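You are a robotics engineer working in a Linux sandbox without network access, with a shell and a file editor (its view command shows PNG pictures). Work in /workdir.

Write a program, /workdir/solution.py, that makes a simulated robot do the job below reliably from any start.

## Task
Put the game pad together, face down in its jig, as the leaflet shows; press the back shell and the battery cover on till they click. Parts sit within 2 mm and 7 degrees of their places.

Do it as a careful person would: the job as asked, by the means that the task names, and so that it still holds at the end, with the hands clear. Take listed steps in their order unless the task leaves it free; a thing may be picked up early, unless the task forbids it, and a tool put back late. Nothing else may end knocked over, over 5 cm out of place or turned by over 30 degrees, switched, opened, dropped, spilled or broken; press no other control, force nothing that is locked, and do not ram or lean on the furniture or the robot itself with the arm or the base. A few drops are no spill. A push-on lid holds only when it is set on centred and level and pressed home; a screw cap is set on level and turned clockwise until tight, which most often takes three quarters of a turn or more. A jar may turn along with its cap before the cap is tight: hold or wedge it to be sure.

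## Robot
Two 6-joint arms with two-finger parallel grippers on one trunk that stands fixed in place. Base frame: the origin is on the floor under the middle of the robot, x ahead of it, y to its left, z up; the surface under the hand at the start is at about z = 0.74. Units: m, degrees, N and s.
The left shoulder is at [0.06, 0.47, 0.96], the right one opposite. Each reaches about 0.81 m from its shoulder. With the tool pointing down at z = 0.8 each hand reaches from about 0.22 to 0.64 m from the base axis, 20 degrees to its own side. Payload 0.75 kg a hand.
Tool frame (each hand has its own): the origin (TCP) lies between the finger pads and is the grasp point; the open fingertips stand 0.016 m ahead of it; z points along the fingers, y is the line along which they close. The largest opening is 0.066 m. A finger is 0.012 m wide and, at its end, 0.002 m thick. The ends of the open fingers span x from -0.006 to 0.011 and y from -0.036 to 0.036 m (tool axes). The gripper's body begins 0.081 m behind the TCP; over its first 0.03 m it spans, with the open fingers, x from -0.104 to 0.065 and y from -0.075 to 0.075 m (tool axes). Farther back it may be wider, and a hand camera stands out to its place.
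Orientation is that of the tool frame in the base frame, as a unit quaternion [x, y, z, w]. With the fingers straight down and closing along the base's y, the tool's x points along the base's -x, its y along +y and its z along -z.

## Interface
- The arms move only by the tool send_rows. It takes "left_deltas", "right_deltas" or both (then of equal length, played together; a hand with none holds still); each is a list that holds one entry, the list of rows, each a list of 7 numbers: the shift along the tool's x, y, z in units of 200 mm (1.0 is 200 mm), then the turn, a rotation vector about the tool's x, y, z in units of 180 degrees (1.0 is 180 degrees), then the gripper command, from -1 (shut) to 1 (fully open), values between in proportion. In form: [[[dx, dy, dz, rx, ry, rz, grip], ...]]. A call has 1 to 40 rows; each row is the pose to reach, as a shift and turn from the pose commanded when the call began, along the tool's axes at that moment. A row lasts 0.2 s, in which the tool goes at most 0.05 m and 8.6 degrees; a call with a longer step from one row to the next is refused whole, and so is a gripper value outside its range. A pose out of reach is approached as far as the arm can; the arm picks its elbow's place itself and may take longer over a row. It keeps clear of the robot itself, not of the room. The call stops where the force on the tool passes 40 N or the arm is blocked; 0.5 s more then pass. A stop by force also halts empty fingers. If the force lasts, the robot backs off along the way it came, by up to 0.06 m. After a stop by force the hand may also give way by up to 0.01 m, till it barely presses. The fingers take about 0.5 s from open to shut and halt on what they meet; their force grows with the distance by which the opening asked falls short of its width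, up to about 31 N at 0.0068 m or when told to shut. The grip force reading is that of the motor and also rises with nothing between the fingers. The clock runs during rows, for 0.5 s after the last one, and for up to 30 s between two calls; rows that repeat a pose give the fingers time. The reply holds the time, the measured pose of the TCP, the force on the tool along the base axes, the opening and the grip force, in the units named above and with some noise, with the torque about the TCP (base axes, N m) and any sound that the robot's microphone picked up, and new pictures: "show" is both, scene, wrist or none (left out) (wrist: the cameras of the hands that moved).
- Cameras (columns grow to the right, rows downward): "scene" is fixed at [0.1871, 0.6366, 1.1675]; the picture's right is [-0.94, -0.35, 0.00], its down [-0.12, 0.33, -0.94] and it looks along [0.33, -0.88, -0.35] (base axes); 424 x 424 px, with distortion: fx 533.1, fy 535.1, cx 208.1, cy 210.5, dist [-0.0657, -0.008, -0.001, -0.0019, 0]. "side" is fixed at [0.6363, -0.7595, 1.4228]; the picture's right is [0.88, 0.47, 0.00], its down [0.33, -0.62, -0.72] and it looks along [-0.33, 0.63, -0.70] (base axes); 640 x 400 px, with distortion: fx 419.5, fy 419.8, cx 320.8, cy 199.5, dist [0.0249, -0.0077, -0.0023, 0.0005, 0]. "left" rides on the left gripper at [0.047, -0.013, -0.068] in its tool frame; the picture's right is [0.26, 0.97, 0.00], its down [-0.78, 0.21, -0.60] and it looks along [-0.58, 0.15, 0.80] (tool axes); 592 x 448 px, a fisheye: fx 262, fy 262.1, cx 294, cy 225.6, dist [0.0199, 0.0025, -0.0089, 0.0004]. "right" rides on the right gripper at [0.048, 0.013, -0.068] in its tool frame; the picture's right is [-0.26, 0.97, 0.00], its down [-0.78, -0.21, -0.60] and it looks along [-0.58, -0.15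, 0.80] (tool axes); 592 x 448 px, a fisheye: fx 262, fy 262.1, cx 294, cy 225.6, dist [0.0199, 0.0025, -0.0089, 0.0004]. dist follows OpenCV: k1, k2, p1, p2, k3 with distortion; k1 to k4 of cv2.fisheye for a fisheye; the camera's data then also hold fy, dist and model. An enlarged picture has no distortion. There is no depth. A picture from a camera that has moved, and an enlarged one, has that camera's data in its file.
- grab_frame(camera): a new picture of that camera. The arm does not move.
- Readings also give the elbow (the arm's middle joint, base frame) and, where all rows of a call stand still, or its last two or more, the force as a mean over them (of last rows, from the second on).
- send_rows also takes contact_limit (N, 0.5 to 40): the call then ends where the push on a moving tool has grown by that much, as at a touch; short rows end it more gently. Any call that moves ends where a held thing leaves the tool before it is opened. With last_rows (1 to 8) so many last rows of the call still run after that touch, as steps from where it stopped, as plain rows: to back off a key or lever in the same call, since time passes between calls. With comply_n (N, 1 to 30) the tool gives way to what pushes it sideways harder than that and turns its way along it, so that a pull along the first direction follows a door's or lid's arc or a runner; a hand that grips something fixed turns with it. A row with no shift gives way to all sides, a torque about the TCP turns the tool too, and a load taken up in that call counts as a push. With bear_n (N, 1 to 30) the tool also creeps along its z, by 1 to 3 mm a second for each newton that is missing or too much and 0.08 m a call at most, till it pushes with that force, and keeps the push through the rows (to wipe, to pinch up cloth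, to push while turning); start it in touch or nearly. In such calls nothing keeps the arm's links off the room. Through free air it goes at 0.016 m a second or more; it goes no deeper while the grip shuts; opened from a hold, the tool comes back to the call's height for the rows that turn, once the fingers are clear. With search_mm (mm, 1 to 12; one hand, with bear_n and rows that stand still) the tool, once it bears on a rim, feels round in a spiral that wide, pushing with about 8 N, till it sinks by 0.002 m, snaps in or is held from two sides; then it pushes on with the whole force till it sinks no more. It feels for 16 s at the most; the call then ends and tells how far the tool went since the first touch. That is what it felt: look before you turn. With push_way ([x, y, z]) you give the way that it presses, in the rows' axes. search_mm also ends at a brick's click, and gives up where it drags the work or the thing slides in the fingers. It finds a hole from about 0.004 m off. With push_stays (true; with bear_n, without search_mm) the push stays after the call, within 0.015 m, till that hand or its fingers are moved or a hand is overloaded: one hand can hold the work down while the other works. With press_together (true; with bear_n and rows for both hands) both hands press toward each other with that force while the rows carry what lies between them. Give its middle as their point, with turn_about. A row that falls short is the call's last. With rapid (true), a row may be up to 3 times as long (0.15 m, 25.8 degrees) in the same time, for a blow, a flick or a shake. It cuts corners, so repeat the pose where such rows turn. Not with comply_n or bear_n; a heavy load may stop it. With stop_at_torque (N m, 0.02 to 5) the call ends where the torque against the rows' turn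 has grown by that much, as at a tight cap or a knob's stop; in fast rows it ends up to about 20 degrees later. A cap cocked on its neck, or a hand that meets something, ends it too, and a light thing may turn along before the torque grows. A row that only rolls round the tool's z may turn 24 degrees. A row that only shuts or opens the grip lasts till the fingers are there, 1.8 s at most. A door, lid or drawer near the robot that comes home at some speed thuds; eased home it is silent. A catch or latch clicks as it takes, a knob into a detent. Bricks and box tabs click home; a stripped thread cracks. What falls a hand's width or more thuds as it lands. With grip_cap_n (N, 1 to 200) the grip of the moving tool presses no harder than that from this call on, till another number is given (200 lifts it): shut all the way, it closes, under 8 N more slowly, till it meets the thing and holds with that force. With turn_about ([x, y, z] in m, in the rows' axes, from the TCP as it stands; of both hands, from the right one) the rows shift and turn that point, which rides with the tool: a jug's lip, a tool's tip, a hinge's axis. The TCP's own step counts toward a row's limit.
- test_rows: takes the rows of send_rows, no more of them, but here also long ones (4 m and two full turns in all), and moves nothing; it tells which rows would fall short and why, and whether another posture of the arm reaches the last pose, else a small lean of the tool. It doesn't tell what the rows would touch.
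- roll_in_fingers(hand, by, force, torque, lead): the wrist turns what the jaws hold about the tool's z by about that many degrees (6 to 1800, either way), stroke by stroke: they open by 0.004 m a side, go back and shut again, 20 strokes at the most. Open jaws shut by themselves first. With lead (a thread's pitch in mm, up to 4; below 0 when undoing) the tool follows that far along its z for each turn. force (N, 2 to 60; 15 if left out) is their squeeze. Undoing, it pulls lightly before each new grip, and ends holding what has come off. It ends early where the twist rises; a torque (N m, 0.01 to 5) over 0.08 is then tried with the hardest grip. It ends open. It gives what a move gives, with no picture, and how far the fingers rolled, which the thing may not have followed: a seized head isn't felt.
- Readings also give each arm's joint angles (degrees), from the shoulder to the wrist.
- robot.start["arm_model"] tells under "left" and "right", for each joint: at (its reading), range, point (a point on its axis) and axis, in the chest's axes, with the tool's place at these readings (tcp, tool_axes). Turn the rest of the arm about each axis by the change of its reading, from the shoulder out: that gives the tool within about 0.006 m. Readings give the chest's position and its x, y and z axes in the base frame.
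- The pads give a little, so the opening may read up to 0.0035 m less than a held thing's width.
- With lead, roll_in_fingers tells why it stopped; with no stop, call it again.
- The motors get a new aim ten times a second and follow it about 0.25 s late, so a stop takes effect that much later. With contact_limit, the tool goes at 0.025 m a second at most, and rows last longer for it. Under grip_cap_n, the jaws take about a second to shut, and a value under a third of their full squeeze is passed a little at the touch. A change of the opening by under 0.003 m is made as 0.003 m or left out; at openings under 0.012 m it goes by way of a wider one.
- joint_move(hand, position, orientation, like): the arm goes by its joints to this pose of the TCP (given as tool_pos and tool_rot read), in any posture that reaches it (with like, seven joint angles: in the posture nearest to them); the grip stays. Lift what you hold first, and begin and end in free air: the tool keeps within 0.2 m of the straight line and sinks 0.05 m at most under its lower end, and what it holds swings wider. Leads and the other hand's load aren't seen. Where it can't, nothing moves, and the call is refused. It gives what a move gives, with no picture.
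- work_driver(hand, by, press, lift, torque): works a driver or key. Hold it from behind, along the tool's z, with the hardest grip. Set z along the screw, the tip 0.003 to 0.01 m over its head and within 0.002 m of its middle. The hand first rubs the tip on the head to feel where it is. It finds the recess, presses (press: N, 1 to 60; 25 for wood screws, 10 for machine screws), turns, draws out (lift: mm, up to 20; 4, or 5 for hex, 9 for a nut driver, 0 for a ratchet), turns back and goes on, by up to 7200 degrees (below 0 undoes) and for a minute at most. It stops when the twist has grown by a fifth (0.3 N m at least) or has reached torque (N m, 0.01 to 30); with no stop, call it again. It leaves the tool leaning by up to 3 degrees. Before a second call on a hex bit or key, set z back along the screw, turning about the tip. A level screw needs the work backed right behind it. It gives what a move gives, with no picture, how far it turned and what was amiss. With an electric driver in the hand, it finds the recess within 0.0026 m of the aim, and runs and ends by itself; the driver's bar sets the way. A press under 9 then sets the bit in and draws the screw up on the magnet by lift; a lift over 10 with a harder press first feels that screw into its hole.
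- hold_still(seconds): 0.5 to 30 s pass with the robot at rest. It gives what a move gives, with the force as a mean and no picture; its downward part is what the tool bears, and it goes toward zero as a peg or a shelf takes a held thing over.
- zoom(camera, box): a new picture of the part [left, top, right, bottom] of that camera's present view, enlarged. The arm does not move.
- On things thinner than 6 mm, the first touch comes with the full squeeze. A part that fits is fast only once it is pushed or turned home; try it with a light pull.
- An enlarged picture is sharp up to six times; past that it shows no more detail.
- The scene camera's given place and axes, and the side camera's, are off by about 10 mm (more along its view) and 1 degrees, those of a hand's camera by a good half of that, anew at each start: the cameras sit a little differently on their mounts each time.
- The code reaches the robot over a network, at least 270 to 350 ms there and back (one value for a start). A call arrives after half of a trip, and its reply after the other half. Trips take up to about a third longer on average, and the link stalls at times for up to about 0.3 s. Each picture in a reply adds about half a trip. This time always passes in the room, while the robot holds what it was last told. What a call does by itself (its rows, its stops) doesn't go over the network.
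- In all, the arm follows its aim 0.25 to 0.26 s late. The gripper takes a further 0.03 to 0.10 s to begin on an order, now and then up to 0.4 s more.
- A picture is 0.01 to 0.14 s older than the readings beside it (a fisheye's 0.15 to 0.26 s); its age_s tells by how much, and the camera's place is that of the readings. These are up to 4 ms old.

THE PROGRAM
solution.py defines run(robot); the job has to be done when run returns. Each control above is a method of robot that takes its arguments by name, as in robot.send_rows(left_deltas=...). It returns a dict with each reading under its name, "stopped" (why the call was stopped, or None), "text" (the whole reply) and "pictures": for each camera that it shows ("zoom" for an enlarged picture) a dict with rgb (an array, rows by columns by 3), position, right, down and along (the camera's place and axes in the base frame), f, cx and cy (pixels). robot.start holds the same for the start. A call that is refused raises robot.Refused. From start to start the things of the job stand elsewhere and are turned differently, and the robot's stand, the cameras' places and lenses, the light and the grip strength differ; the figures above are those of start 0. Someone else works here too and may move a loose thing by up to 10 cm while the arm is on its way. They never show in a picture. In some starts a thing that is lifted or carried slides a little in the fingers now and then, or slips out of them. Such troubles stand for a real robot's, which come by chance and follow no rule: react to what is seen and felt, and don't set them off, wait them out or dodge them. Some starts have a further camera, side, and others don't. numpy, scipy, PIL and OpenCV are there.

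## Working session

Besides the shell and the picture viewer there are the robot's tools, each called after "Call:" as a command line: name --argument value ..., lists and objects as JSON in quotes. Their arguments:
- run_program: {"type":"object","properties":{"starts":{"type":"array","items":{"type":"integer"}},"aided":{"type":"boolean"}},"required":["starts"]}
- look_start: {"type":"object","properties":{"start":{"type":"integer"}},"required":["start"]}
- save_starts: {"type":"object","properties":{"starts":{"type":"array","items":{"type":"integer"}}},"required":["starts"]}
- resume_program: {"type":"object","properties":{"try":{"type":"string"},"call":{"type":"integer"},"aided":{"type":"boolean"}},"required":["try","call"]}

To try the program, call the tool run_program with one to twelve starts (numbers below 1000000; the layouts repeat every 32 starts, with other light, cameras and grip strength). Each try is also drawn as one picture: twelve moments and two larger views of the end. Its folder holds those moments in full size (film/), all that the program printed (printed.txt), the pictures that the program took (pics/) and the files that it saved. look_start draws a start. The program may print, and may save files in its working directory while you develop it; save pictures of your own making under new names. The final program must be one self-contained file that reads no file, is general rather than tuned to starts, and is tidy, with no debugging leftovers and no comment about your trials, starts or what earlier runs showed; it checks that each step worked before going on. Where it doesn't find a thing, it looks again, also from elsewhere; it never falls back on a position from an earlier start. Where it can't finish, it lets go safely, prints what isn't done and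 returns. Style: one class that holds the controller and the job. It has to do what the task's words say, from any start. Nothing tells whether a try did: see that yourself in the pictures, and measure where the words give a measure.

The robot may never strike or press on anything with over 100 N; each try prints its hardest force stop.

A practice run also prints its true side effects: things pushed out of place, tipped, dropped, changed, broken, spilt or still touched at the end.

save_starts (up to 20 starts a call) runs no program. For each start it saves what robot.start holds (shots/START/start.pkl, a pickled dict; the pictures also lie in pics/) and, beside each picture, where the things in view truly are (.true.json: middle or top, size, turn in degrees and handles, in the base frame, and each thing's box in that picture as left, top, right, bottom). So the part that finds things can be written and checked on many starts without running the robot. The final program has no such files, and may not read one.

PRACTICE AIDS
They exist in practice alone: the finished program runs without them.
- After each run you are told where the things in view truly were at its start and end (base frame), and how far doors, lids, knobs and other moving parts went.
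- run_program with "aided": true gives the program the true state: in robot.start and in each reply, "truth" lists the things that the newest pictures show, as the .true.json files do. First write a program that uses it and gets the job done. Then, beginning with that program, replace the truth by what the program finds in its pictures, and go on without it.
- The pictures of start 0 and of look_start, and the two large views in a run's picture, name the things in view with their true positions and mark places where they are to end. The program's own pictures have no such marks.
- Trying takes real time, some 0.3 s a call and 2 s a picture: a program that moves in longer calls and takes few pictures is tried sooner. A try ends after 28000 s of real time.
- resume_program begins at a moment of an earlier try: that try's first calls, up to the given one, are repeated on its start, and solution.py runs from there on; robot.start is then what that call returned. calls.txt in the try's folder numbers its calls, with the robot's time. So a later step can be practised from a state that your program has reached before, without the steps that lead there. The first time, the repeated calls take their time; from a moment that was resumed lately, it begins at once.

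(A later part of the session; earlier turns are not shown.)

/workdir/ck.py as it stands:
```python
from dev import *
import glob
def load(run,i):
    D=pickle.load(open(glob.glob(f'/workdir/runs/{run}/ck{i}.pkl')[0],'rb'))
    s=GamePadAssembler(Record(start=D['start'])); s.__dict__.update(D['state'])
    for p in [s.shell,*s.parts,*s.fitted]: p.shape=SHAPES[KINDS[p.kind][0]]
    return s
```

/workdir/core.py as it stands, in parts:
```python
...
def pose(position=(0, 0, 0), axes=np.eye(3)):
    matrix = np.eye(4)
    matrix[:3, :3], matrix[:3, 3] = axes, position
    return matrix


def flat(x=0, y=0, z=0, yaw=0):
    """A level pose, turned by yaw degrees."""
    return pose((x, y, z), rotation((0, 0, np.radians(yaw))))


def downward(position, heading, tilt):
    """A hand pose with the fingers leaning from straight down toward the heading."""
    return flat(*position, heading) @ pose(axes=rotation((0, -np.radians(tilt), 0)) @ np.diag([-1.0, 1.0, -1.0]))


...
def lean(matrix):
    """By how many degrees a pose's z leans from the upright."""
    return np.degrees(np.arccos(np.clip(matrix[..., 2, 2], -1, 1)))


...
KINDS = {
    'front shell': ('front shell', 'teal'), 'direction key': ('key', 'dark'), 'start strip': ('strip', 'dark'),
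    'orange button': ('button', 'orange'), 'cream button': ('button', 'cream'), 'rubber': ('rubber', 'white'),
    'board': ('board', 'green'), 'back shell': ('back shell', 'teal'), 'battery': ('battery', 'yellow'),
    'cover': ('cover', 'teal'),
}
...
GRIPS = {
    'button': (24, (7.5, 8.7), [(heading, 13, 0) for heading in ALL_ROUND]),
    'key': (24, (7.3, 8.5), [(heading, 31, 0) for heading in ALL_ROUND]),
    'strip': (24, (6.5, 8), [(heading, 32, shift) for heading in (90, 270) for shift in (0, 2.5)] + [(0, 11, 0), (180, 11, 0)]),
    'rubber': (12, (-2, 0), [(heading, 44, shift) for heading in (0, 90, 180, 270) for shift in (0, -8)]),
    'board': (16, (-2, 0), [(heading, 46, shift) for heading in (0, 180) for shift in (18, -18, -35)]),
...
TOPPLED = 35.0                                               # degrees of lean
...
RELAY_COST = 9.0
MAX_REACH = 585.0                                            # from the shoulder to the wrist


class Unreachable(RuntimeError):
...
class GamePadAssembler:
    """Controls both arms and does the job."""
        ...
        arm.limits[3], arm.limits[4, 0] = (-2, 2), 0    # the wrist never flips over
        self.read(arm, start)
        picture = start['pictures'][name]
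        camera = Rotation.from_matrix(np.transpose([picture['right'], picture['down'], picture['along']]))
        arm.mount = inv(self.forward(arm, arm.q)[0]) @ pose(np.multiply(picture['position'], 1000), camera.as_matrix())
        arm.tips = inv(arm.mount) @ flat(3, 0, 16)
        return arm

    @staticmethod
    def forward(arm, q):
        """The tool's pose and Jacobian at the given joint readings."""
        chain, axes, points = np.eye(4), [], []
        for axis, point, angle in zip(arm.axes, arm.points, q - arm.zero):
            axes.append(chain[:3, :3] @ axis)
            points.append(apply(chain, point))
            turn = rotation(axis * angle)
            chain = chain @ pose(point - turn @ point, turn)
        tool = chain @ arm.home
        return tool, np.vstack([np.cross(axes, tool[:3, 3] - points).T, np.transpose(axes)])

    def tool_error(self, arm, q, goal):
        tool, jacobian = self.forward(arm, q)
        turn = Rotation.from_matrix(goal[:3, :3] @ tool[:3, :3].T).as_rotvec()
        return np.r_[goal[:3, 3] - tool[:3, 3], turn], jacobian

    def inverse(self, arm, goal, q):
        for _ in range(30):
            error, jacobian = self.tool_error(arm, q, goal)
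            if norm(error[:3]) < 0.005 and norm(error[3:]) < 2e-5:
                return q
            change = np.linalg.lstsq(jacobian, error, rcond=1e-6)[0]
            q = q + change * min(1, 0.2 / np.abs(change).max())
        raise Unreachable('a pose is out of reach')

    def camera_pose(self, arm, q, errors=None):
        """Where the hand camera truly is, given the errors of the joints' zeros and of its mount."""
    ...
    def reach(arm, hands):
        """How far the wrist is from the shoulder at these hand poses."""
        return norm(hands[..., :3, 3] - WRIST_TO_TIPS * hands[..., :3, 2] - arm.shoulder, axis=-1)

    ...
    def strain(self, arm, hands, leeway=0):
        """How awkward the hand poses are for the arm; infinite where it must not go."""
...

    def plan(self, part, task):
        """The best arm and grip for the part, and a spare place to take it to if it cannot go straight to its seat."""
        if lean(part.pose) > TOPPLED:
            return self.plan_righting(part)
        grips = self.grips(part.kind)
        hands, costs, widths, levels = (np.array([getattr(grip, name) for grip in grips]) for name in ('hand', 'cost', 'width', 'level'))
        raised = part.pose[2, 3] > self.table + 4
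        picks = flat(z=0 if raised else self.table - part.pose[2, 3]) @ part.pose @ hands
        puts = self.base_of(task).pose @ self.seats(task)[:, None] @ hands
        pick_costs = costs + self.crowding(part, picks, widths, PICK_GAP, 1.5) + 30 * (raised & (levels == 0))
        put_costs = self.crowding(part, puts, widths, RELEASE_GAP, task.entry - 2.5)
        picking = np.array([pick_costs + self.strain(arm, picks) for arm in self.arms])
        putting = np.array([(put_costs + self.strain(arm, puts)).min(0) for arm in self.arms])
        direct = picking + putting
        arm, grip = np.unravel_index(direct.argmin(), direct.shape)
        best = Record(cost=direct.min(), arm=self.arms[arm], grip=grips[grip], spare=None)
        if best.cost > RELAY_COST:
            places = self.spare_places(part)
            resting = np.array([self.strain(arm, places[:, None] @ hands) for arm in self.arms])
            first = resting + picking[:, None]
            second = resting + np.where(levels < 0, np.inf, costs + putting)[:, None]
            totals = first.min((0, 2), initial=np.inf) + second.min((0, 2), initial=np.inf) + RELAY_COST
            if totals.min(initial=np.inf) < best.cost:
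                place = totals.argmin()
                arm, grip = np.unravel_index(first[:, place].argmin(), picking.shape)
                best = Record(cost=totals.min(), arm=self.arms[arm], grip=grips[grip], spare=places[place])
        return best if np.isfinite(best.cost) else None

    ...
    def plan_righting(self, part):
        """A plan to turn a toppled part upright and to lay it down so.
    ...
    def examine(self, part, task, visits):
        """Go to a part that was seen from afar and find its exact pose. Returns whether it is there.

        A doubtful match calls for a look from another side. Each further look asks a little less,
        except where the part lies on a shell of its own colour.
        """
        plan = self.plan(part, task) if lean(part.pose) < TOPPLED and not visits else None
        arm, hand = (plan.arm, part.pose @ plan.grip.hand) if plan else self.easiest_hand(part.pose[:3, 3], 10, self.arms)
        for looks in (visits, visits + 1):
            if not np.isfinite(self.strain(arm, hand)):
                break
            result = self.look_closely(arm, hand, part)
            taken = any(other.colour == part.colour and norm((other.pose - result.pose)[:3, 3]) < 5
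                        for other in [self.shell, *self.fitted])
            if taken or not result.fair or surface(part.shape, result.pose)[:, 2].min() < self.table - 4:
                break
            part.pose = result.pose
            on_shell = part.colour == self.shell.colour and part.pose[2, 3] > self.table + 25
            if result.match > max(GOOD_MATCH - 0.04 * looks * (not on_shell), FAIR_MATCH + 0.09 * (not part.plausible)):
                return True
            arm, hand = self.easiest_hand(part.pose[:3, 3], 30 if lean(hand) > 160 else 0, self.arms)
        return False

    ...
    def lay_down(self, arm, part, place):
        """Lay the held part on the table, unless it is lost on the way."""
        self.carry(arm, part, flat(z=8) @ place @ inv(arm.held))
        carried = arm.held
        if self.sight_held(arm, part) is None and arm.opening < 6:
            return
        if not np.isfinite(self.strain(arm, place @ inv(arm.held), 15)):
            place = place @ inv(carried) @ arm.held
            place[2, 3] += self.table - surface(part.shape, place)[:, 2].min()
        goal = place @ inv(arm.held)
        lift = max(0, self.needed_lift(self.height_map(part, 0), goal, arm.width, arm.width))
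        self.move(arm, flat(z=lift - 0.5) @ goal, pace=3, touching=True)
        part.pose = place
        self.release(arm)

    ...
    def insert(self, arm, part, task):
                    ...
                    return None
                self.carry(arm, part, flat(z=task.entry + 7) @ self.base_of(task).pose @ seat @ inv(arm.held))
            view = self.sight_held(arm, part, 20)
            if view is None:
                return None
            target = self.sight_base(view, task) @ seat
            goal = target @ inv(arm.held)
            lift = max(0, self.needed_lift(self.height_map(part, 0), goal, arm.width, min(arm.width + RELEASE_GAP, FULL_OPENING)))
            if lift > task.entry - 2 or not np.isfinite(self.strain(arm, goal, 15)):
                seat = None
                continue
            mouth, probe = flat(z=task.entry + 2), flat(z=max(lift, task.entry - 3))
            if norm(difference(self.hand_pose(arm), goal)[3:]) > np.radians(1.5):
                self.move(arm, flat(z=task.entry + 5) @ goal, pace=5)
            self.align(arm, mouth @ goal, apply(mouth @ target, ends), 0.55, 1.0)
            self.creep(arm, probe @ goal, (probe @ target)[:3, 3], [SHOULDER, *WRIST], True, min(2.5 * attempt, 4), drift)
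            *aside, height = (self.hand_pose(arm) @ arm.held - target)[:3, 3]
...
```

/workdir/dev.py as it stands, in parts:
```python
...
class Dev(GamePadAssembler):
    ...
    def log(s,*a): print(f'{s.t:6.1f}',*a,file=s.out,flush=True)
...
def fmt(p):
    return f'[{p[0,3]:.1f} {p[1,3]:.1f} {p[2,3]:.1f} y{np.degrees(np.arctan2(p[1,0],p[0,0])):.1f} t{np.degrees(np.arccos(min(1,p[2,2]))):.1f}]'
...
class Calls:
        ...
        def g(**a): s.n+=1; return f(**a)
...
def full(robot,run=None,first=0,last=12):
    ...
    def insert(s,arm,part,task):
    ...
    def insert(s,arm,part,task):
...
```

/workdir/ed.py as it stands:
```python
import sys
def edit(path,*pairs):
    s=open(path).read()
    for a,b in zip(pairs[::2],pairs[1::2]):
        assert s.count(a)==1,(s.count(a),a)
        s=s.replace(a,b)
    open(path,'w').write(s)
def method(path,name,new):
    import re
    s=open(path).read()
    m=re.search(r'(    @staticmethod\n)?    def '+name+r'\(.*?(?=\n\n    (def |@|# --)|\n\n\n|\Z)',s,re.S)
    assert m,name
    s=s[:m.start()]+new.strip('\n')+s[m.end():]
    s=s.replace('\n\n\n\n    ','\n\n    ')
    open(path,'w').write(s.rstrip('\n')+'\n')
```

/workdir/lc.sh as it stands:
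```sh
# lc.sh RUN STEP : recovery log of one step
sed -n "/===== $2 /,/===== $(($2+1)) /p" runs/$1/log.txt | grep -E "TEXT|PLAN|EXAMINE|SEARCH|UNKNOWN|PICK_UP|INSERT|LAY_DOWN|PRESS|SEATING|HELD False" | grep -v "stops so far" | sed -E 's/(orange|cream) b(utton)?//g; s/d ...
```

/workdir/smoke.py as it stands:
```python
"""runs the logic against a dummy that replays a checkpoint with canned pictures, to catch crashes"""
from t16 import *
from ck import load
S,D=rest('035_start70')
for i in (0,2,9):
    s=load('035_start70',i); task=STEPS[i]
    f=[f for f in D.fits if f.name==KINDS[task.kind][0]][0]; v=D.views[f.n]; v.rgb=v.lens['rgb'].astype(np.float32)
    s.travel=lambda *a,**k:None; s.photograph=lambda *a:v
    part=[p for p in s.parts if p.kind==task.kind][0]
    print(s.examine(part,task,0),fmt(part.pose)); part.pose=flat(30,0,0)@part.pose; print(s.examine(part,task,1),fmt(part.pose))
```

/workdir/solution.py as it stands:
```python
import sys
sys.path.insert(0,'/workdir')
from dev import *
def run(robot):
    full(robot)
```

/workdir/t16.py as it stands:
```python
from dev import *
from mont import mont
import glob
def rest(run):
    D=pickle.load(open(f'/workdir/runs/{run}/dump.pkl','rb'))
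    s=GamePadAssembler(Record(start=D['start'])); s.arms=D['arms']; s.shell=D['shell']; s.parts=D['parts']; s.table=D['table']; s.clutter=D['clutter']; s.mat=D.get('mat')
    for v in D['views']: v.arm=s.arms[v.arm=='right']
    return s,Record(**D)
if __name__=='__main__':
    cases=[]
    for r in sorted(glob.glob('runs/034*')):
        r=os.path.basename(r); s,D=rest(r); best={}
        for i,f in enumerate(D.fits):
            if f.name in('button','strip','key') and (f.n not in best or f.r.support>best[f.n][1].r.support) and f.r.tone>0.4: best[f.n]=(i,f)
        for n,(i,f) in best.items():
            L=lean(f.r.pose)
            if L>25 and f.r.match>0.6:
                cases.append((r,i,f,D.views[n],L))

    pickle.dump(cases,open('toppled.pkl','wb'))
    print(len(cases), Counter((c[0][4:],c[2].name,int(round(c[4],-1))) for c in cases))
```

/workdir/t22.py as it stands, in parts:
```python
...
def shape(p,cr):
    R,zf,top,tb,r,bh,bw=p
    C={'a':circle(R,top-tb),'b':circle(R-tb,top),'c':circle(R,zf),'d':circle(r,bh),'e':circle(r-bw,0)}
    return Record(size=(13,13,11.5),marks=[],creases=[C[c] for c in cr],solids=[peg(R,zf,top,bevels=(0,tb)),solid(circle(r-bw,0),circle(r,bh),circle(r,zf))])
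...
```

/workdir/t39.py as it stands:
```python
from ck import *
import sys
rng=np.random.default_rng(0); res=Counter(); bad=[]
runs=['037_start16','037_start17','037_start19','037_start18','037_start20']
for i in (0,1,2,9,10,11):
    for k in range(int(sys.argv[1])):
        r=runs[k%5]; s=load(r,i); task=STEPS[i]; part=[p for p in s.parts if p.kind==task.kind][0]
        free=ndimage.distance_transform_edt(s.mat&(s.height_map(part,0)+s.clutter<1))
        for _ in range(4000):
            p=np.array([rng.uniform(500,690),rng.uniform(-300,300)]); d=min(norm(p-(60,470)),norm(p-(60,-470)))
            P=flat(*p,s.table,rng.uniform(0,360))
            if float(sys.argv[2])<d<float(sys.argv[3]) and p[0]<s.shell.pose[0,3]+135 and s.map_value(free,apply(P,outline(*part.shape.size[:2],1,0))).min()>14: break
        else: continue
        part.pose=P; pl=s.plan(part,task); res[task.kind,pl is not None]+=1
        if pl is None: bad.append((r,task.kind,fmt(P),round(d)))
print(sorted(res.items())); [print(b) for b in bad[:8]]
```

```bash
cd /workdir && cat > e2.py <<'E'
from ed import *
method('core.py','grips','''
    @staticmethod
    def grips(part, stretched):
        """The ways to hold a part: the hand's pose in the part's frame, and what speaks against each.

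        A stretched arm takes it nearer its end and with the fingers leaning farther.
        """
        force, levels, sides = GRIPS[KINDS[part.kind][0]]
        grips = []
        for level in levels:
            for heading, width, shift in sides:
                if stretched and part.shape.size[0] > 31:
                    shift -= min((sum(part.shape.size[:2]) - width) / 4, 22 if shift else 14)
                for tilt in range(0, 55 if stretched else 45, 5):
                    ahead = shift - 5 + 0.12 * tilt + 5 * np.cos(np.radians(tilt))
                    hand = flat(yaw=heading) @ downward((ahead, 0, level + 5 * np.sin(np.radians(tilt))), 0, tilt)
                    cost = ((tilt - 10) / 15) ** 2 + (shift / 20) ** 2 + 3 * (level != levels[0]) + 8 * (width < 12)
                    grips.append(Record(hand=hand, width=width, level=level, force=force, cost=cost))
        return grips
''')
edit('core.py',
"""    def plan(self, part, task):
        \"\"\"The best arm and grip for the part, and a spare place to take it to if it cannot go straight to its seat.\"\"\"
        if lean(part.pose) > TOPPLED:
            return self.plan_righting(part)
        grips = self.grips(part.kind)
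""","""    def plan(self, part, task):
        \"\"\"The best arm and grip for the part, and a spare place to take it to if it cannot go straight to its seat.\"\"\"
        if lean(part.pose) > TOPPLED:
            return self.plan_righting(part)
        return self.plan_upright(part, task, stretched=False) or self.plan_upright(part, task, stretched=True)

    def plan_upright(self, part, task, stretched):
        \"\"\"A plan for a part that lies the right way up. A stretched arm only fetches it nearer.\"\"\"
        grips = self.grips(part, stretched)
""",
"""        picking = np.array([pick_costs + self.strain(arm, picks) for arm in self.arms])
        putting = np.array([(put_costs + self.strain(arm, puts)).min(0) for arm in self.arms])
        direct = picking + putting
""","""        picking = np.array([pick_costs + self.strain(arm, picks, LEEWAY * stretched) for arm in self.arms])
        putting = np.array([(put_costs + self.strain(arm, puts)).min(0) for arm in self.arms])
        direct = np.where(stretched, np.inf, picking + putting)
""",
"""MAX_REACH = 585.0                                            # from the shoulder to the wrist
""","""MAX_REACH = 585.0                                            # from the shoulder to the wrist
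LEEWAY = 15.0                                                # by how much an arm may exceed its limits at need
""",
"""            if not np.isfinite(self.strain(arm, hand)):
                break
""","""            if not np.isfinite(self.strain(arm, hand, LEEWAY)):
                break
""",
"self.strain(arm, place @ inv(arm.held), 15)","self.strain(arm, place @ inv(arm.held), LEEWAY)",
"self.strain(arm, goal, 15)","self.strain(arm, goal, LEEWAY)")
E
python e2.py && time python t39.py 15 685 705
```

```text
[(('back shell', False), 3), (('back shell', True), 6), (('battery', False), 1), (('battery', True), 14), (('cover', True), 15), (('direction key', True), 15), (('orange button', True), 15), (('start strip', True), 15)]
('037_start16', 'back shell', '[627.3 -64.7 741.4 y-88.9 t0.0]', 697)
('037_start16', 'back shell', '[651.3 117.5 741.4 y-101.4 t0.0]', 688)
('037_start20', 'back shell', '[645.4 103.9 740.0 y-127.1 t0.0]', 690)
('037_start20', 'battery', '[627.6 -60.0 740.0 y178.1 t0.0]', 700)
real	1m5.348s
user	1m3.312s
sys	0m2.122s
```

```bash
cd /workdir && cat >> dev.py <<'E'

def force_stretch():
    """first plan of each step: a stretched fetch, at the steepest lean or the longest reach"""
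    done=set(); plain=Dev.plan; lay=Dev.lay_down
    def plan(s,part,task):
        i=len(s.fitted)
        if i in done or i in (3,4,5,7) or lean(part.pose)>TOPPLED: return plain(s,part,task)
        G=GamePadAssembler.grips(part,True)
        far=[g for g in G if 595<min(s.reach(a,part.pose@g.hand) for a in s.arms)<600]
        for sub in (far,[g for g in G if lean(g.hand)<131] if i not in (0,2) else []):
            if not sub: continue
            s.grips=lambda *a:sub; p=s.plan_upright(part,task,True); del s.grips
            if p:
                s.log('PLAN',part.kind,fmt(part.pose),p.arm.name,f'STRETCH c{p.cost:.1f} w{p.grip.width} l{p.grip.level} tilt{180-lean(p.grip.hand):.0f} rch{s.reach(p.arm,part.pose@p.grip.hand):.0f} off',p.grip.hand[:2,3].round(0),'spare '+fmt(p.spare)); return p
        return plain(s,part,task)
    def lay_down(s,*a): done.add(len(s.fitted)); return lay(s,*a)
    Dev.plan=plan; Dev.lay_down=lay_down
E
cat > str.py <<'E'
import sys
sys.path.insert(0,'/workdir')
from dev import *
def run(robot):
    force_stretch()
    full(robot)
E
cp str.py solution.py; python smoke.py
```

```text
True [343.3 38.1 739.6 y-112.5 t0.1]
False [373.3 38.1 739.6 y-112.5 t0.1]
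True [290.4 -107.7 740.1 y-44.4 t0.2]
False [320.4 -107.7 740.1 y-44.4 t0.2]
True [489.6 -282.7 739.5 y-28.3 t0.0]
False [519.6 -282.7 739.5 y-28.3 t0.0]
```

Call:
run_program --starts '[144,137,139,135,134,130,136,133]'

```text
start 144: the program ran to its end; ended at 1360 s after 523 calls; force stops 0; side effects: none; picture: runs/038_start144/film.png
truly, at the start (base frame, m): orange pad button middle [0.404, -0.115, 0.746], turned 150.0 degrees; cream pad button middle [0.401, -0.319, 0.746], turned -113.0 degrees; cream pad button middle [0.457, -0.123, 0.746], turned 173.0 degrees; orange pad button middle [0.641, -0.308, 0.746], turned -73.0 degrees; direction key middle [0.374, 0.063, 0.746], turned 73.0 degrees; start key strip middle [0.636, 0.088, 0.745], turned 120.0 degrees; contact rubber middle [0.502, 0.223, 0.756], turned -97.0 degrees; contact rubber middle [0.492, 0.148, 0.756], turned -97.0 degrees; pad circuit board middle [0.557, 0.178, 0.758], turned -97.0 degrees; battery pack middle [0.44, 0.026, 0.744], turned 58.0 degrees; back shell middle [0.521, -0.271, 0.749], turned 178.0 degrees; battery cover middle [0.381, -0.238, 0.746], turned 28.0 degrees; ribbed rest middle [0.528, 0.182, 0.747], turned -97.0 degrees; front shell middle [0.525, -0.05, 0.759], turned -90.0 degrees; yellow lead middle [0.422, 0.431, 0.743]; yellow plug middle [0.534, 0.397, 0.746], turned -90.0 degrees
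truly, at the end (base frame, m): orange pad button middle [0.525, -0.08, 0.753], turned 160.0 degrees; cream pad button middle [0.537, -0.092, 0.753], turned 0.0 degrees; cream pad button middle [0.525, -0.104, 0.753], turned -157.0 degrees; orange pad button middle [0.513, -0.092, 0.753], turned -13.0 degrees; direction key middle [0.525, -0.008, 0.753], turned 0.0 degrees; start key strip middle [0.519, -0.05, 0.753], turned 90.0 degrees; contact rubber middle [0.524, -0.092, 0.761], turned -90.0 degrees; contact rubber middle [0.525, -0.008, 0.761], turned 0.0 degrees; pad circuit board middle [0.526, -0.05, 0.766], turned -90.0 degrees; battery pack middle [0.525, -0.05, 0.778], turned 90.0 degrees; back shell middle [0.525, -0.05, 0.768], turned -90.0 degrees; battery cover middle [0.525, -0.05, 0.779], turned 90.0 degrees; polish bottle middle [0.35, -0.432, 0.776], turned -95.0 degrees; alcohol bottle middle [0.425, -0.432, 0.783], turned -80.0 degrees; yellow lead middle [0.422, 0.431, 0.743]; swab tube middle [0.505, -0.431, 0.783], turned -85.0 degrees
done 1350.3

start 137: the program ran to its end; ended at 1219 s after 487 calls; force stops 0; side effects: none; picture: runs/038_start137/film.png
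truly, at the start (base frame, m): orange pad button middle [0.342, 0.035, 0.746], turned 94.0 degrees; cream pad button middle [0.401, -0.094, 0.746], turned -21.0 degrees; cream pad button middle [0.325, -0.032, 0.746], turned 127.0 degrees; orange pad button middle [0.351, -0.222, 0.746], turned -109.0 degrees; direction key middle [0.393, -0.176, 0.746], turned 76.0 degrees; start key strip middle [0.37, -0.04, 0.745], turned 47.0 degrees; contact rubber middle [0.502, 0.17, 0.756], turned -86.0 degrees; contact rubber middle [0.507, 0.094, 0.756], turned -86.0 degrees; pad circuit board middle [0.565, 0.136, 0.758], turned -86.0 degrees; battery pack middle [0.378, 0.195, 0.744], turned -38.0 degrees; back shell middle [0.544, -0.264, 0.749], turned 53.0 degrees; battery cover middle [0.578, -0.02, 0.746], turned -140.0 degrees; front shell middle [0.475, -0.05, 0.759], turned -90.0 degrees; ribbed rest middle [0.535, 0.134, 0.747], turned -86.0 degrees; alcohol bottle middle [0.375, -0.432, 0.783], turned -80.0 degrees; polish bottle middle [0.3, -0.432, 0.776], turned -95.0 degrees
truly, at the end (base frame, m): orange pad button middle [0.475, -0.08, 0.753], turned 49.0 degrees; cream pad button middle [0.475, -0.104, 0.753], turned 6.0 degrees; cream pad button middle [0.487, -0.092, 0.753], turned 164.0 degrees; orange pad button middle [0.463, -0.092, 0.753], turned -94.0 degrees; direction key middle [0.475, -0.008, 0.753], turned 0.0 degrees; start key strip middle [0.469, -0.05, 0.753], turned -90.0 degrees; contact rubber middle [0.475, -0.008, 0.761], turned -180.0 degrees; contact rubber middle [0.475, -0.092, 0.761], turned -90.0 degrees; pad circuit board middle [0.475, -0.05, 0.766], turned -90.0 degrees; battery pack middle [0.475, -0.05, 0.778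], turned 90.0 degrees; back shell middle [0.475, -0.05, 0.768], turned 90.0 degrees; battery cover middle [0.475, -0.05, 0.779], turned -90.0 degrees; polish bottle middle [0.3, -0.432, 0.776], turned -95.0 degrees; alcohol bottle middle [0.375, -0.432, 0.783], turned -80.0 degrees; yellow lead middle [0.372, 0.431, 0.743]; swab tube middle [0.455, -0.431, 0.783], turned -85.0 degrees
done 1210.1

start 139: the program ran to its end; ended at 256 s after 100 calls; force stops 0; side effects: none; picture: runs/038_start139/film.png
truly, at the start (base frame, m): orange pad button middle [0.402, 0.015, 0.746], turned -110.0 degrees; cream pad button middle [0.288, -0.069, 0.746], turned -142.0 degrees; cream pad button middle [0.362, -0.046, 0.746], turned 33.0 degrees; orange pad button middle [0.439, -0.157, 0.746], turned -93.0 degrees; direction key middle [0.59, 0.014, 0.746], turned -89.0 degrees; start key strip middle [0.336, 0.031, 0.745], turned 95.0 degrees; contact rubber middle [0.52, 0.249, 0.756], turned -99.0 degrees; contact rubber middle [0.508, 0.174, 0.756], turned -99.0 degrees; pad circuit board middle [0.574, 0.202, 0.758], turned -99.0 degrees; battery pack middle [0.357, 0.126, 0.744], turned 141.0 degrees; back shell middle [0.564, -0.205, 0.749], turned 90.0 degrees; battery cover middle [0.348, -0.14, 0.746], turned 108.0 degrees; front shell middle [0.475, 0.0, 0.759], turned -90.0 degrees; alcohol bottle middle [0.375, -0.382, 0.783], turned -80.0 degrees; polish bottle middle [0.3, -0.382, 0.776], turned -95.0 degrees; swab tube middle [0.455, -0.381, 0.783], turned -85.0 degrees
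truly, at the end (base frame, m): orange pad button middle [0.402, 0.015, 0.746], turned -110.0 degrees; cream pad button middle [0.288, -0.069, 0.746], turned -142.0 degrees; cream pad button middle [0.362, -0.046, 0.746], turned 33.0 degrees; orange pad button middle [0.439, -0.157, 0.746], turned -93.0 degrees; direction key middle [0.59, 0.014, 0.746], turned -89.0 degrees; start key strip middle [0.336, 0.031, 0.745], turned 95.0 degrees; contact rubber middle [0.52, 0.249, 0.756], turned -99.0 degrees; contact rubber middle [0.508, 0.174, 0.756], turned -99.0 degrees; pad circuit board middle [0.574, 0.202, 0.758], turned -99.0 degrees; battery pack middle [0.357, 0.126, 0.744], turned 141.0 degrees; back shell middle [0.564, -0.205, 0.749], turned 90.0 degrees; battery cover middle [0.348, -0.14, 0.746], turned 108.0 degrees; front shell middle [0.475, 0.0, 0.759], turned -90.0 degrees; leaflet middle [0.734, 0.0, 0.873], turned -90.0 degrees; polish bottle middle [0.3, -0.382, 0.776], turned -95.0 degrees; alcohol bottle middle [0.375, -0.382, 0.783], turned -80.0 degrees
FAILED the direction key cannot be brought into its place 255.4

start 135: the program ran to its end; ended at 814 s after 339 calls; force stops 0; side effects: none; picture: runs/038_start135/film.png
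truly, at the start (base frame, m): orange pad button middle [0.505, 0.112, 0.746], turned 178.0 degrees; cream pad button middle [0.333, -0.236, 0.746], turned 41.0 degrees; cream pad button middle [0.391, -0.039, 0.746], turned -168.0 degrees; orange pad button middle [0.603, -0.141, 0.746], turned -92.0 degrees; direction key middle [0.398, 0.035, 0.746], turned -11.0 degrees; start key strip middle [0.334, -0.077, 0.745], turned 116.0 degrees; contact rubber middle [0.371, 0.192, 0.756], turned -92.0 degrees; contact rubber middle [0.368, 0.116, 0.756], turned -92.0 degrees; pad circuit board middle [0.43, 0.152, 0.758], turned -92.0 degrees; battery pack middle [0.57, -0.021, 0.744], turned 65.0 degrees; back shell middle [0.403, -0.306, 0.749], turned -13.0 degrees; battery cover middle [0.527, -0.188, 0.746], turned 88.0 degrees; ribbed rest middle [0.4, 0.153, 0.747], turned -92.0 degrees; front shell middle [0.475, -0.05, 0.759], turned -90.0 degrees; yellow plug middle [0.484, 0.397, 0.746], turned -90.0 degrees; yellow lead middle [0.372, 0.431, 0.743]
truly, at the end (base frame, m): orange pad button middle [0.475, -0.08, 0.753], turned 177.0 degrees; cream pad button middle [0.475, -0.104, 0.753], turned 130.0 degrees; cream pad button middle [0.487, -0.092, 0.753], turned -126.0 degrees; orange pad button middle [0.464, -0.092, 0.753], turned -48.0 degrees; direction key middle [0.475, -0.008, 0.753], turned -90.0 degrees; start key strip middle [0.469, -0.05, 0.753], turned 90.0 degrees; contact rubber middle [0.475, -0.008, 0.761], turned 0.0 degrees; contact rubber middle [0.475, -0.092, 0.761], turned -90.0 degrees; pad circuit board middle [0.43, 0.152, 0.758], turned -92.0 degrees; battery pack middle [0.57, -0.021, 0.744], turned 65.0 degrees; back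 shell middle [0.403, -0.306, 0.749], turned -13.0 degrees; battery cover middle [0.527, -0.188, 0.746], turned 88.0 degrees; ribbed rest middle [0.4, 0.153, 0.747], turned -92.0 degrees; front shell middle [0.475, -0.05, 0.759], turned -90.0 degrees; yellow lead middle [0.372, 0.431, 0.743]; yellow plug middle [0.484, 0.397, 0.746], turned -90.0 degrees
FAILED the board cannot be brought into its place 813.1

start 134: the program ran to its end; ended at 1677 s after 655 calls; force stops 1, the hardest at 45 N; side effects: none; picture: runs/038_start134/film.png
truly, at the start (base frame, m): orange pad button middle [0.355, -0.115, 0.746], turned 148.0 degrees; cream pad button middle [0.376, 0.181, 0.746], turned -37.0 degrees; cream pad button middle [0.292, -0.064, 0.746], turned -71.0 degrees; orange pad button middle [0.291, -0.105, 0.746], turned -25.0 degrees; direction key middle [0.342, 0.044, 0.746], turned 159.0 degrees; start key strip middle [0.444, 0.148, 0.745], turned 91.0 degrees; contact rubber middle [0.516, 0.256, 0.756], turned -88.0 degrees; contact rubber middle [0.52, 0.18, 0.756], turned -88.0 degrees; pad circuit board middle [0.579, 0.22, 0.758], turned -88.0 degrees; battery pack middle [0.573, 0.055, 0.744], turned -10.0 degrees; back shell middle [0.492, -0.276, 0.749], turned 152.0 degrees; battery cover middle [0.403, 0.244, 0.746], turned 131.0 degrees; front shell middle [0.475, 0.0, 0.759], turned -90.0 degrees; alcohol bottle middle [0.375, -0.382, 0.783], turned -80.0 degrees; polish bottle middle [0.3, -0.382, 0.776], turned -95.0 degrees; swab tube middle [0.455, -0.381, 0.783], turned -85.0 degrees
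truly, at the end (base frame, m): orange pad button middle [0.463, -0.042, 0.753], turned 147.0 degrees; cream pad button middle [0.487, -0.042, 0.753], turned 32.0 degrees; cream pad button middle [0.475, -0.054, 0.753], turned -74.0 degrees; orange pad button middle [0.475, -0.03, 0.753], turned -118.0 degrees; direction key middle [0.475, 0.042, 0.753], turned 90.0 degrees; start key strip middle [0.469, 0.0, 0.753], turned 90.0 degrees; contact rubber middle [0.475, 0.042, 0.761], turned 0.0 degrees; contact rubber middle [0.475, -0.042, 0.761], turned -90.0 degrees; pad circuit board middle [0.475, 0.0, 0.766], turned -90.0 degrees; battery pack middle [0.475, 0.0, 0.778], turned -90.0 degrees; back shell middle [0.475, 0.0, 0.768], turned -90.0 degrees; battery cover middle [0.475, 0.0, 0.779], turned 90.0 degrees; polish bottle middle [0.3, -0.382, 0.776], turned -95.0 degrees; alcohol bottle middle [0.375, -0.382, 0.783], turned -80.0 degrees; swab tube middle [0.455, -0.381, 0.783], turned -85.0 degrees; yellow lead middle [0.372, 0.481, 0.743]
done 1667.9

start 130: the program ran to its end; ended at 1145 s after 472 calls; force stops 0; side effects: none; picture: runs/038_start130/film.png
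truly, at the start (base frame, m): orange pad button middle [0.359, -0.017, 0.746], turned 171.0 degrees; cream pad button middle [0.395, 0.028, 0.746], turned -18.0 degrees; cream pad button middle [0.289, -0.125, 0.746], turned -164.0 degrees; orange pad button middle [0.397, -0.112, 0.746], turned 178.0 degrees; direction key middle [0.342, -0.08, 0.746], turned 138.0 degrees; start key strip middle [0.602, 0.076, 0.745], turned -114.0 degrees; contact rubber middle [0.468, 0.214, 0.756], turned -84.0 degrees; contact rubber middle [0.477, 0.139, 0.756], turned -84.0 degrees; pad circuit board middle [0.533, 0.183, 0.758], turned -84.0 degrees; battery pack middle [0.363, 0.122, 0.744], turned 73.0 degrees; back shell middle [0.402, -0.248, 0.749], turned 169.0 degrees; battery cover middle [0.587, -0.325, 0.746], turned -16.0 degrees; front shell middle [0.475, -0.05, 0.759], turned -90.0 degrees; ribbed rest middle [0.503, 0.18, 0.747], turned -84.0 degrees; alcohol bottle middle [0.375, -0.432, 0.783], turned -80.0 degrees; polish bottle middle [0.3, -0.432, 0.776], turned -95.0 degrees
truly, at the end (base frame, m): orange pad button middle [0.463, -0.092, 0.753], turned -178.0 degrees; cream pad button middle [0.475, -0.104, 0.753], turned -90.0 degrees; cream pad button middle [0.487, -0.092, 0.753], turned -84.0 degrees; orange pad button middle [0.475, -0.08, 0.753], turned 150.0 degrees; direction key middle [0.475, -0.008, 0.753], turned 90.0 degrees; start key strip middle [0.469, -0.05, 0.753], turned 90.0 degrees; contact rubber middle [0.475, -0.092, 0.761], turned -90.0 degrees; contact rubber middle [0.475, -0.008, 0.761], turned 180.0 degrees; pad circuit board middle [0.476, -0.05, 0.766], turned -90.0 degrees; battery pack middle [0.475, -0.05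, 0.778], turned 90.0 degrees; back shell middle [0.475, -0.05, 0.768], turned -90.0 degrees; battery cover middle [0.475, -0.05, 0.779], turned 90.0 degrees; polish bottle middle [0.3, -0.432, 0.776], turned -95.0 degrees; alcohol bottle middle [0.375, -0.432, 0.783], turned -80.0 degrees; yellow lead middle [0.372, 0.431, 0.743]; swab tube middle [0.455, -0.431, 0.783], turned -85.0 degrees
done 1136.2

start 136: the program ran to its end; ended at 1376 s after 546 calls; force stops 0; side effects: none; picture: runs/038_start136/film.png
truly, at the start (base frame, m): orange pad button middle [0.519, -0.125, 0.746], turned 160.0 degrees; cream pad button middle [0.551, -0.171, 0.746], turned -175.0 degrees; cream pad button middle [0.433, 0.012, 0.746], turned -153.0 degrees; orange pad button middle [0.482, 0.152, 0.746], turned 76.0 degrees; direction key middle [0.444, -0.065, 0.746], turned -105.0 degrees; start key strip middle [0.349, 0.017, 0.745], turned 78.0 degrees; contact rubber middle [0.552, 0.254, 0.756], turned -93.0 degrees; contact rubber middle [0.549, 0.178, 0.756], turned -93.0 degrees; pad circuit board middle [0.611, 0.213, 0.758], turned -93.0 degrees; battery pack middle [0.363, 0.153, 0.744], turned -157.0 degrees; back shell middle [0.616, -0.143, 0.749], turned 91.0 degrees; battery cover middle [0.39, -0.158, 0.746], turned 175.0 degrees; front shell middle [0.525, 0.0, 0.759], turned -90.0 degrees; yellow lead middle [0.422, 0.481, 0.743]; ribbed rest middle [0.581, 0.215, 0.747], turned -93.0 degrees; yellow plug middle [0.534, 0.447, 0.746], turned -90.0 degrees
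truly, at the end (base frame, m): orange pad button middle [0.513, -0.042, 0.753], turned -137.0 degrees; cream pad button middle [0.525, -0.054, 0.753], turned -174.0 degrees; cream pad button middle [0.537, -0.042, 0.753], turned -164.0 degrees; orange pad button middle [0.525, -0.03, 0.753], turned 119.0 degrees; direction key middle [0.525, 0.042, 0.753], turned -90.0 degrees; start key strip middle [0.519, 0.0, 0.753], turned 90.0 degrees; contact rubber middle [0.525, -0.042, 0.761], turned -90.0 degrees; contact rubber middle [0.525, 0.042, 0.761], turned 0.0 degrees; pad circuit board middle [0.525, 0.001, 0.766], turned -90.0 degrees; battery pack middle [0.363, 0.153, 0.744], turned -157.0 degrees; back shell middle [0.525, 0.0, 0.768], turned 90.0 degrees; battery cover middle [0.39, -0.158, 0.746], turned 175.0 degrees; polish bottle middle [0.35, -0.382, 0.776], turned -95.0 degrees; alcohol bottle middle [0.425, -0.382, 0.783], turned -80.0 degrees; swab tube middle [0.505, -0.381, 0.783], turned -85.0 degrees; yellow lead middle [0.422, 0.481, 0.743]
FAILED the battery cannot be brought into its place 1376.1

start 133: the program ran to its end; ended at 1196 s after 485 calls; force stops 0; side effects: none; picture: runs/038_start133/film.png
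truly, at the start (base frame, m): orange pad button middle [0.436, 0.048, 0.746], turned -137.0 degrees; cream pad button middle [0.292, -0.162, 0.746], turned -65.0 degrees; cream pad button middle [0.424, -0.38, 0.746], turned 78.0 degrees; orange pad button middle [0.533, -0.123, 0.746], turned -171.0 degrees; direction key middle [0.359, -0.156, 0.746], turned -31.0 degrees; start key strip middle [0.596, -0.129, 0.745], turned -70.0 degrees; contact rubber middle [0.509, 0.171, 0.756], turned -91.0 degrees; contact rubber middle [0.508, 0.095, 0.756], turned -91.0 degrees; pad circuit board middle [0.569, 0.133, 0.758], turned -91.0 degrees; battery pack middle [0.352, -0.002, 0.744], turned 8.0 degrees; back shell middle [0.574, -0.334, 0.749], turned 106.0 degrees; battery cover middle [0.476, -0.279, 0.746], turned -4.0 degrees; front shell middle [0.475, -0.1, 0.759], turned -90.0 degrees; ribbed rest middle [0.539, 0.133, 0.747], turned -91.0 degrees; yellow lead middle [0.372, 0.381, 0.743]; yellow plug middle [0.484, 0.347, 0.746], turned -90.0 degrees
truly, at the end (base frame, m): orange pad button middle [0.475, -0.13, 0.753], turned -77.0 degrees; cream pad button middle [0.487, -0.142, 0.753], turned -5.0 degrees; cream pad button middle [0.475, -0.154, 0.753], turned 168.0 degrees; orange pad button middle [0.463, -0.142, 0.753], turned -139.0 degrees; direction key middle [0.475, -0.058, 0.753], turned 0.0 degrees; start key strip middle [0.469, -0.1, 0.753], turned -90.0 degrees; contact rubber middle [0.475, -0.058, 0.761], turned -180.0 degrees; contact rubber middle [0.475, -0.142, 0.761], turned -90.0 degrees; pad circuit board middle [0.474, -0.1, 0.766], turned -90.0 degrees; battery pack middle [0.476, -0.1, 0.778], turned -90.0 degrees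; back shell middle [0.475, -0.1, 0.768], turned -90.0 degrees; battery cover middle [0.475, -0.1, 0.779], turned -90.0 degrees; yellow lead middle [0.372, 0.381, 0.743]; polish bottle middle [0.3, -0.482, 0.776], turned -95.0 degrees; alcohol bottle middle [0.375, -0.482, 0.783], turned -80.0 degrees; yellow plug middle [0.484, 0.347, 0.746], turned -90.0 degrees
done 1187.6
```

```bash
cd /workdir && sh lc.sh 038_start139 0 700; sh lc.sh 038_start135 8 700; sh lc.sh 038_start136 10 900; grep -h STRETCH runs/038*/log.txt | sed -E 's/ +/ /g; s/spare.*//' | awk '{$1="";$2=""; print}' | uniq | cut -c1-110 | head -70
```

```text
 PLAN [588 17 741 y-45 t0] left STRETCH c31 w31 l7.3 tilt30 rch599 spare [290 -20 741 y-105 t0]; EX T [589 16 740 y-88 t0]; PLAN [589 16 740 y-88 t0] left STRETCH c31 w31 l7.3 tilt30 rch598 spare [290 80 741 y-30 t0]; PLAN [589 16 740 y-88 t0] left STRETCH c31 w31 l7.3 tilt30 rch598 spare [290 80 741 y-30 t0]; SP T [589 16 742 y92 t0] 0.95 262; EX T [589 16 742 y-88 t0]; PLAN [589 16 742 y-88 t0] left STRETCH c30 w31 l7.3 tilt30 rch595 spare [290 120 741 y-60 t0]; PLAN [589 16 742 y-88 t0] left STRETCH c30 w31 l7.3 tilt30 rch595 spare [290 120 741 y-60 t0]; EX T [589 17 742 y-87 t0]; PLAN [589 17 742 y-87 t0] left STRETCH c31 w31 l7.3 tilt30 rch597 spare [290 80 741 y-30 t0]; PLAN [589 17 74

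 PLAN board [433 147 753 y86 t0] left STRETCH c30 w46 l-2 tilt50 rch419 spare [350 0.0 740 y180; EX T [433 147 753 y-93 t0]; PLAN board [433 147 753 y-93 t0] right STRETCH c48 w46 l-2 tilt25 rch596 spare [370 -20 740 y-; PLAN board [433 147 753 y-93 t0] right STRETCH c48 w46 l-2 tilt25 rch596 spare [370 -20 740 y-; EX T [434 148 752 y-93 t0]; PLAN board [434 148 752 y-93 t0] right STRETCH c38 w46 l-2 tilt45 rch596 spare [350 -40 740 y1; PLAN board [434 148 752 y-93 t0] right STRETCH c38 w46 l-2 tilt45 rch596 spare [350 -40 740 y1; EX T [435 148 753 y-92 t0]; PLAN board [435 148 753 y-92 t0] right STRETCH c39 w46 l-2 tilt45 rch596 spare [350 -40 740 y1; PLAN board [435 148 753 y-92 t0] right 

 PLAN battery [363 152 741 y22 t0] right STRETCH c43 w41 l4.5 tilt50 rch599 spare [430 0.0 741 ; UP; UP battery[359 150 741]1.8; EX T [363 153 740 y22 t0]; PLAN battery [363 153 740 y22 t0] right STRETCH c43 w41 l4.5 tilt50 rch599 spare [430 0.0 741 ; PLAN battery [363 153 740 y22 t0] right STRETCH c43 w41 l4.5 tilt50 rch599 spare [430 0.0 741 ; UP; UP battery[359 151 741]1.9 battery[ 356 -366 753]5.6; EX T [363 153 741 y22 t0]; PLAN battery [363 153 741 y22 t0] right STRETCH c43 w41 l4.5 tilt50 rch599 spare [430 0.0 741 ; PLAN battery [363 153 741 y22 t0] right STRETCH c43 w41 l4.5 tilt50 rch599 spare [430 0.0 741 ; UP; UP battery[360 151 741]1.7 battery[ 356 -365 753]5.9; EX T [363 153 740 y22 t0]; PLAN battery [363 153 740 y22 t0] right STRETCH c43 w41 l4.5 tilt50 rch599 spare [430 0.0 741 ; PLAN battery [363 153 740 y22 t0] right STRETCH c43 w41 l4.5 tilt50 rch599 spare [430 0.0 741 

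  rubber [472.3 144.7 754.2 y7.1 t0.0] left STRETCH c32.2 w44 l-2 tilt50 rch427 off [-7. 0.]
  rubber [473.5 145.2 754.6 y6.9 t0.2] left STRETCH c32.4 w44 l-2 tilt50 rch427 off [-7. 0.]
  board [526.9 189.2 754.2 y-82.7 t0.0] left STRETCH c39.9 w46 l-2 tilt10 rch595 off [39. -0.]
  board [531.2 189.2 755.5 y-82.9 t0.1] left STRETCH c33.5 w46 l-2 tilt20 rch598 off [ 2. -0.]
  battery [359.5 126.4 740.7 y74.1 t0.0] left STRETCH c26.6 w25 l4.5 tilt50 rch397 off [ 6. -0.]
  battery [360.5 126.7 740.2 y73.9 t0.5] left STRETCH c26.6 w25 l4.5 tilt50 rch398 off [ 6. -0.]
  cover [590.3 -317.2 740.7 y-15.5 t0.0] right STRETCH c30.0 w50 l5 tilt20 rch598 off [0. 6.]
  cover [591.4 -317.1 741.9 y-14.9 t0.3] right STRETCH c29.8 w50 l5 tilt20 rch598 off [0. 6.]
  orange button [437.9 49.9 739.8 y-45.0 t0.0] right STRETCH c28.5 w13 l7.5 tilt15 rch600 off [-1. 1.]
  orange button [436.7 51.4 739.8 y-90.1 t0.1] left STRETCH c30.6 w13 l7.5 tilt30 rch595 off [ 1. -3.]
  orange button [437.1 52.5 739.8 y-90.0 t0.6] left STRETCH c30.6 w13 l7.5 tilt20 rch598 off [ 1. -2.]
  orange button [431.9 49.2 739.5 y-90.7 t0.8] left STRETCH c31.0 w13 l7.5 tilt20 rch596 off [ 1. -2.]
  orange button [431.8 49.2 739.8 y-91.0 t0.6] left STRETCH c31.5 w13 l7.5 tilt20 rch597 off [ 1. -2.]
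  orange button [426.3 47.4 739.5 y-90.9 t0.7] left STRETCH c30.7 w13 l7.5 tilt15 rch595 off [-0. -2.]
  rubber [509.2 174.5 753.3 y0.0 t0.0] left STRETCH c36.8 w44 l-2 tilt25 rch598 off [-0. -8.]
  rubber [510.1 175.4 753.7 y-0.2 t0.3] left STRETCH c36.3 w44 l-2 tilt25 rch597 off [-0. -8.]
  board [568.3 136.2 753.3 y-90.0 t0.0] left STRETCH c45.2 w46 l-2 tilt5 rch596 off [-3. 0.]
  board [570.4 136.7 753.8 y-90.4 t0.1] left STRETCH c45.9 w46 l-2 tilt5 rch598 off [-3. 0.]
  back shell [577.2 -331.5 739.8 y-73.6 t0.0] right STRETCH c32.2 w58 l6 tilt50 rch564 off [-10. 0.]
  back shell [578.8 -329.4 738.6 y-73.7 t0.2] right STRETCH c32.7 w58 l6 tilt50 rch566 off [-10. 0.]
  battery [353.1 -0.3 739.8 y8.5 t0.0] left STRETCH c26.2 w25 l4.5 tilt50 rch516 off [-6. 0.]
  battery [353.1 0.8 739.7 y8.6 t0.5] left STRETCH c30.4 w25 l4.5 tilt25 rch598 off [ 8. -0.]
  battery [353.0 2.0 739.3 y8.6 t0.0] left STRETCH c30.5 w25 l4.5 tilt25 rch599 off [ 8. -0.]
  battery [352.8 1.8 738.8 y8.5 t0.4] left STRETCH c30.8 w25 l4.5 tilt25 rch600 off [ 8. -0.]
  battery [352.8 1.5 739.0 y8.4 t0.8] left STRETCH c26.2 w25 l4.5 tilt50 rch514 off [-6. 0.]
  cover [479.9 -277.0 739.8 y-3.7 t0.0] right STRETCH c31.6 w50 l5 tilt50 rch416 off [-0. -4.]
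  cover [479.5 -275.1 738.8 y-4.0 t0.2] right STRETCH c31.6 w50 l5 tilt50 rch415 off [-0. -4.]
  direction key [342.8 37.7 740.2 y-45.0 t0.0] right STRETCH c36.3 w31 l7.3 tilt40 rch596 off [-4. -1.]
  start strip [446.2 141.6 740.2 y-90.0 t0.0] right STRETCH c52.8 w11 l6.5 tilt45 rch600 off [ 4. -0.]
  start strip [446.0 142.5 740.8 y-90.0 t0.2] left STRETCH c46.5 w11 l6.5 tilt50 rch423 off [-4. 0.]
  rubber [518.1 249.2 753.7 y0.0 t0.0] left STRETCH c30.4 w44 l-2 tilt50 rch465 off [0. 7.]
  rubber [519.2 249.8 755.1 y1.8 t0.1] left STRETCH c30.4 w44 l-2 tilt50 rch460 off [0. 7.]
  board [577.8 208.8 753.7 y-88.1 t0.0] left STRETCH c28.6 w46 l-2 tilt50 rch525 off [0. 0.]
  board [580.2 214.6 755.1 y-88.3 t0.0] left STRETCH c28.7 w46 l-2 tilt50 rch527 off [0. 0.]
  back shell [489.1 -283.3 740.2 y-28.2 t0.0] right STRETCH c28.6 w58 l6 tilt50 rch392 off [-10. 0.]
  back shell [488.7 -282.5 739.2 y-28.3 t0.2] right STRETCH c28.5 w58 l6 tilt50 rch392 off [-10. 0.]
  cover [405.0 237.5 740.2 y-49.1 t0.0] left STRETCH c26.6 w50 l5 tilt50 rch413 off [-0. -4.]
  cover [405.1 238.4 740.3 y-49.4 t0.7] left STRETCH c26.6 w50 l5 tilt50 rch410 off [-0. -4.]
  direction key [400.5 31.1 740.2 y-45.0 t0.0] right STRETCH c28.0 w31 l7.3 tilt20 rch596 off [-2. 0.]
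  direction key [400.6 32.5 740.0 y-47.7 t0.7] right STRETCH c27.4 w31 l7.3 tilt20 rch595 off [-2. 0.]
  start strip [335.5 -80.1 740.2 y-63.4 t0.0] right STRETCH c45.3 w11 l6.5 tilt50 rch430 off [ 4. -0.]
  start strip [335.4 -80.1 740.6 y-64.5 t0.1] right STRETCH c45.2 w11 l6.5 tilt50 rch427 off [ 4. -0.]
  orange button [509.4 106.4 740.2 y-45.0 t0.0] left STRETCH c30.1 w13 l7.5 tilt15 rch600 off [-0. -2.]
  orange button [509.5 105.5 740.3 y-46.2 t0.1] left STRETCH c29.1 w13 l7.5 tilt25 rch596 off [-0. -3.]
  rubber [375.5 188.2 753.7 y86.6 t0.0] left STRETCH c32.0 w44 l-2 tilt50 rch350 off [ 7. -0.]
  rubber [374.5 189.2 754.1 y-2.9 t0.2] left STRETCH c33.1 w44 l-2 tilt50 rch347 off [0. 7.]
  board [433.7 147.3 753.7 y86.9 t0.0] left STRETCH c30.5 w46 l-2 tilt50 rch419 off [-0. 0.]
  board [433.8 147.1 753.1 y-93.0 t0.3] right STRETCH c48.5 w46 l-2 tilt25 rch596 off [54. -0.]
  board [434.8 148.6 752.4 y-93.0 t0.1] right STRETCH c38.9 w46 l-2 tilt45 rch596 off [ 0. -0.]
  board [435.2 148.5 753.8 y-92.9 t0.2] right STRETCH c39.0 w46 l-2 tilt45 rch596 off [ 0. -0.]
  board [434.9 148.4 753.0 y-93.0 t0.2] right STRETCH c38.8 w46 l-2 tilt45 rch595 off [ 0. -0.]
  board [435.1 148.9 754.2 y-92.9 t0.1] right STRETCH c39.0 w46 l-2 tilt45 rch596 off [ 0. -0.]
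  board [435.4 148.6 754.0 y-93.0 t0.1] right STRETCH c39.0 w46 l-2 tilt45 rch596 off [ 0. -0.]
  board [435.1 148.8 753.9 y-92.9 t0.2] right STRETCH c39.0 w46 l-2 tilt45 rch596 off [ 0. -0.]
  board [435.3 148.8 753.9 y-92.9 t0.2] right STRETCH c39.1 w46 l-2 tilt45 rch596 off [ 0. -0.]
  board [435.4 148.8 754.0 y-93.0 t0.2] right STRETCH c39.0 w46 l-2 tilt45 rch596 off [ 0. -0.]
  board [435.3 148.7 753.8 y-93.0 t0.2] right STRETCH c39.0 w46 l-2 tilt45 rch596 off [ 0. -0.]
  board [435.3 148.6 753.8 y-93.0 t0.2] right STRETCH c39.0 w46 l-2 tilt45 rch596 off [ 0. -0.]
  board [435.3 148.6 753.8 y-92.8 t0.2] right STRETCH c39.1 w46 l-2 tilt45 rch596 off [ 0. -0.]
  direction key [444.2 -65.3 741.3 y45.0 t0.0] right STRETCH c34.0 w31 l7.3 tilt20 rch596 off [-1. 2.]
  direction key [442.3 -65.2 741.7 y-15.7 t1.6] left STRETCH c35.1 w31 l7.3 tilt20 rch596 off [ 1. -2.]
  direction key [444.2 -65.3 741.3 y-16.0 t0.1] right STRETCH c33.5 w31 l7.3 tilt15 rch596 off [-2. -0.]
  direction key [442.1 -65.7 741.0 y32.0 t1.5] left STRETCH c33.9 w31 l7.3 tilt25 rch598 off [-2. -2.]
  direction key [444.2 -65.7 741.0 y74.6 t0.7] left STRETCH c33.9 w31 l7.3 tilt30 rch597 off [-3. 0.]
  start strip [347.9 15.8 741.3 y76.0 t0.0] right STRETCH c40.3 w32 l6.5 tilt50 rch545 off [-0. -4.]
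  start strip [348.1 17.6 741.1 y77.0 t0.1] right STRETCH c40.2 w32 l6.5 tilt50 rch544 off [-0. -4.]
  rubber [545.8 176.3 754.8 y-90.0 t0.0] left STRETCH c29.2 w44 l-2 tilt50 rch505 off [-7. 0.]
  rubber [550.4 176.8 755.8 y-3.3 t0.3] left STRETCH c30.4 w44 l-2 tilt50 rch518 off [0. 7.]
  board [609.4 201.4 754.8 y86.8 t0.0] left STRETCH c38.3 w46 l-2 tilt50 rch572 off [-0. 0.]
  board [612.9 207.6 754.7 y-93.1 t1.0] left STRETCH c39.4 w46 l-2 tilt50 rch573 off [0. 0.]
```

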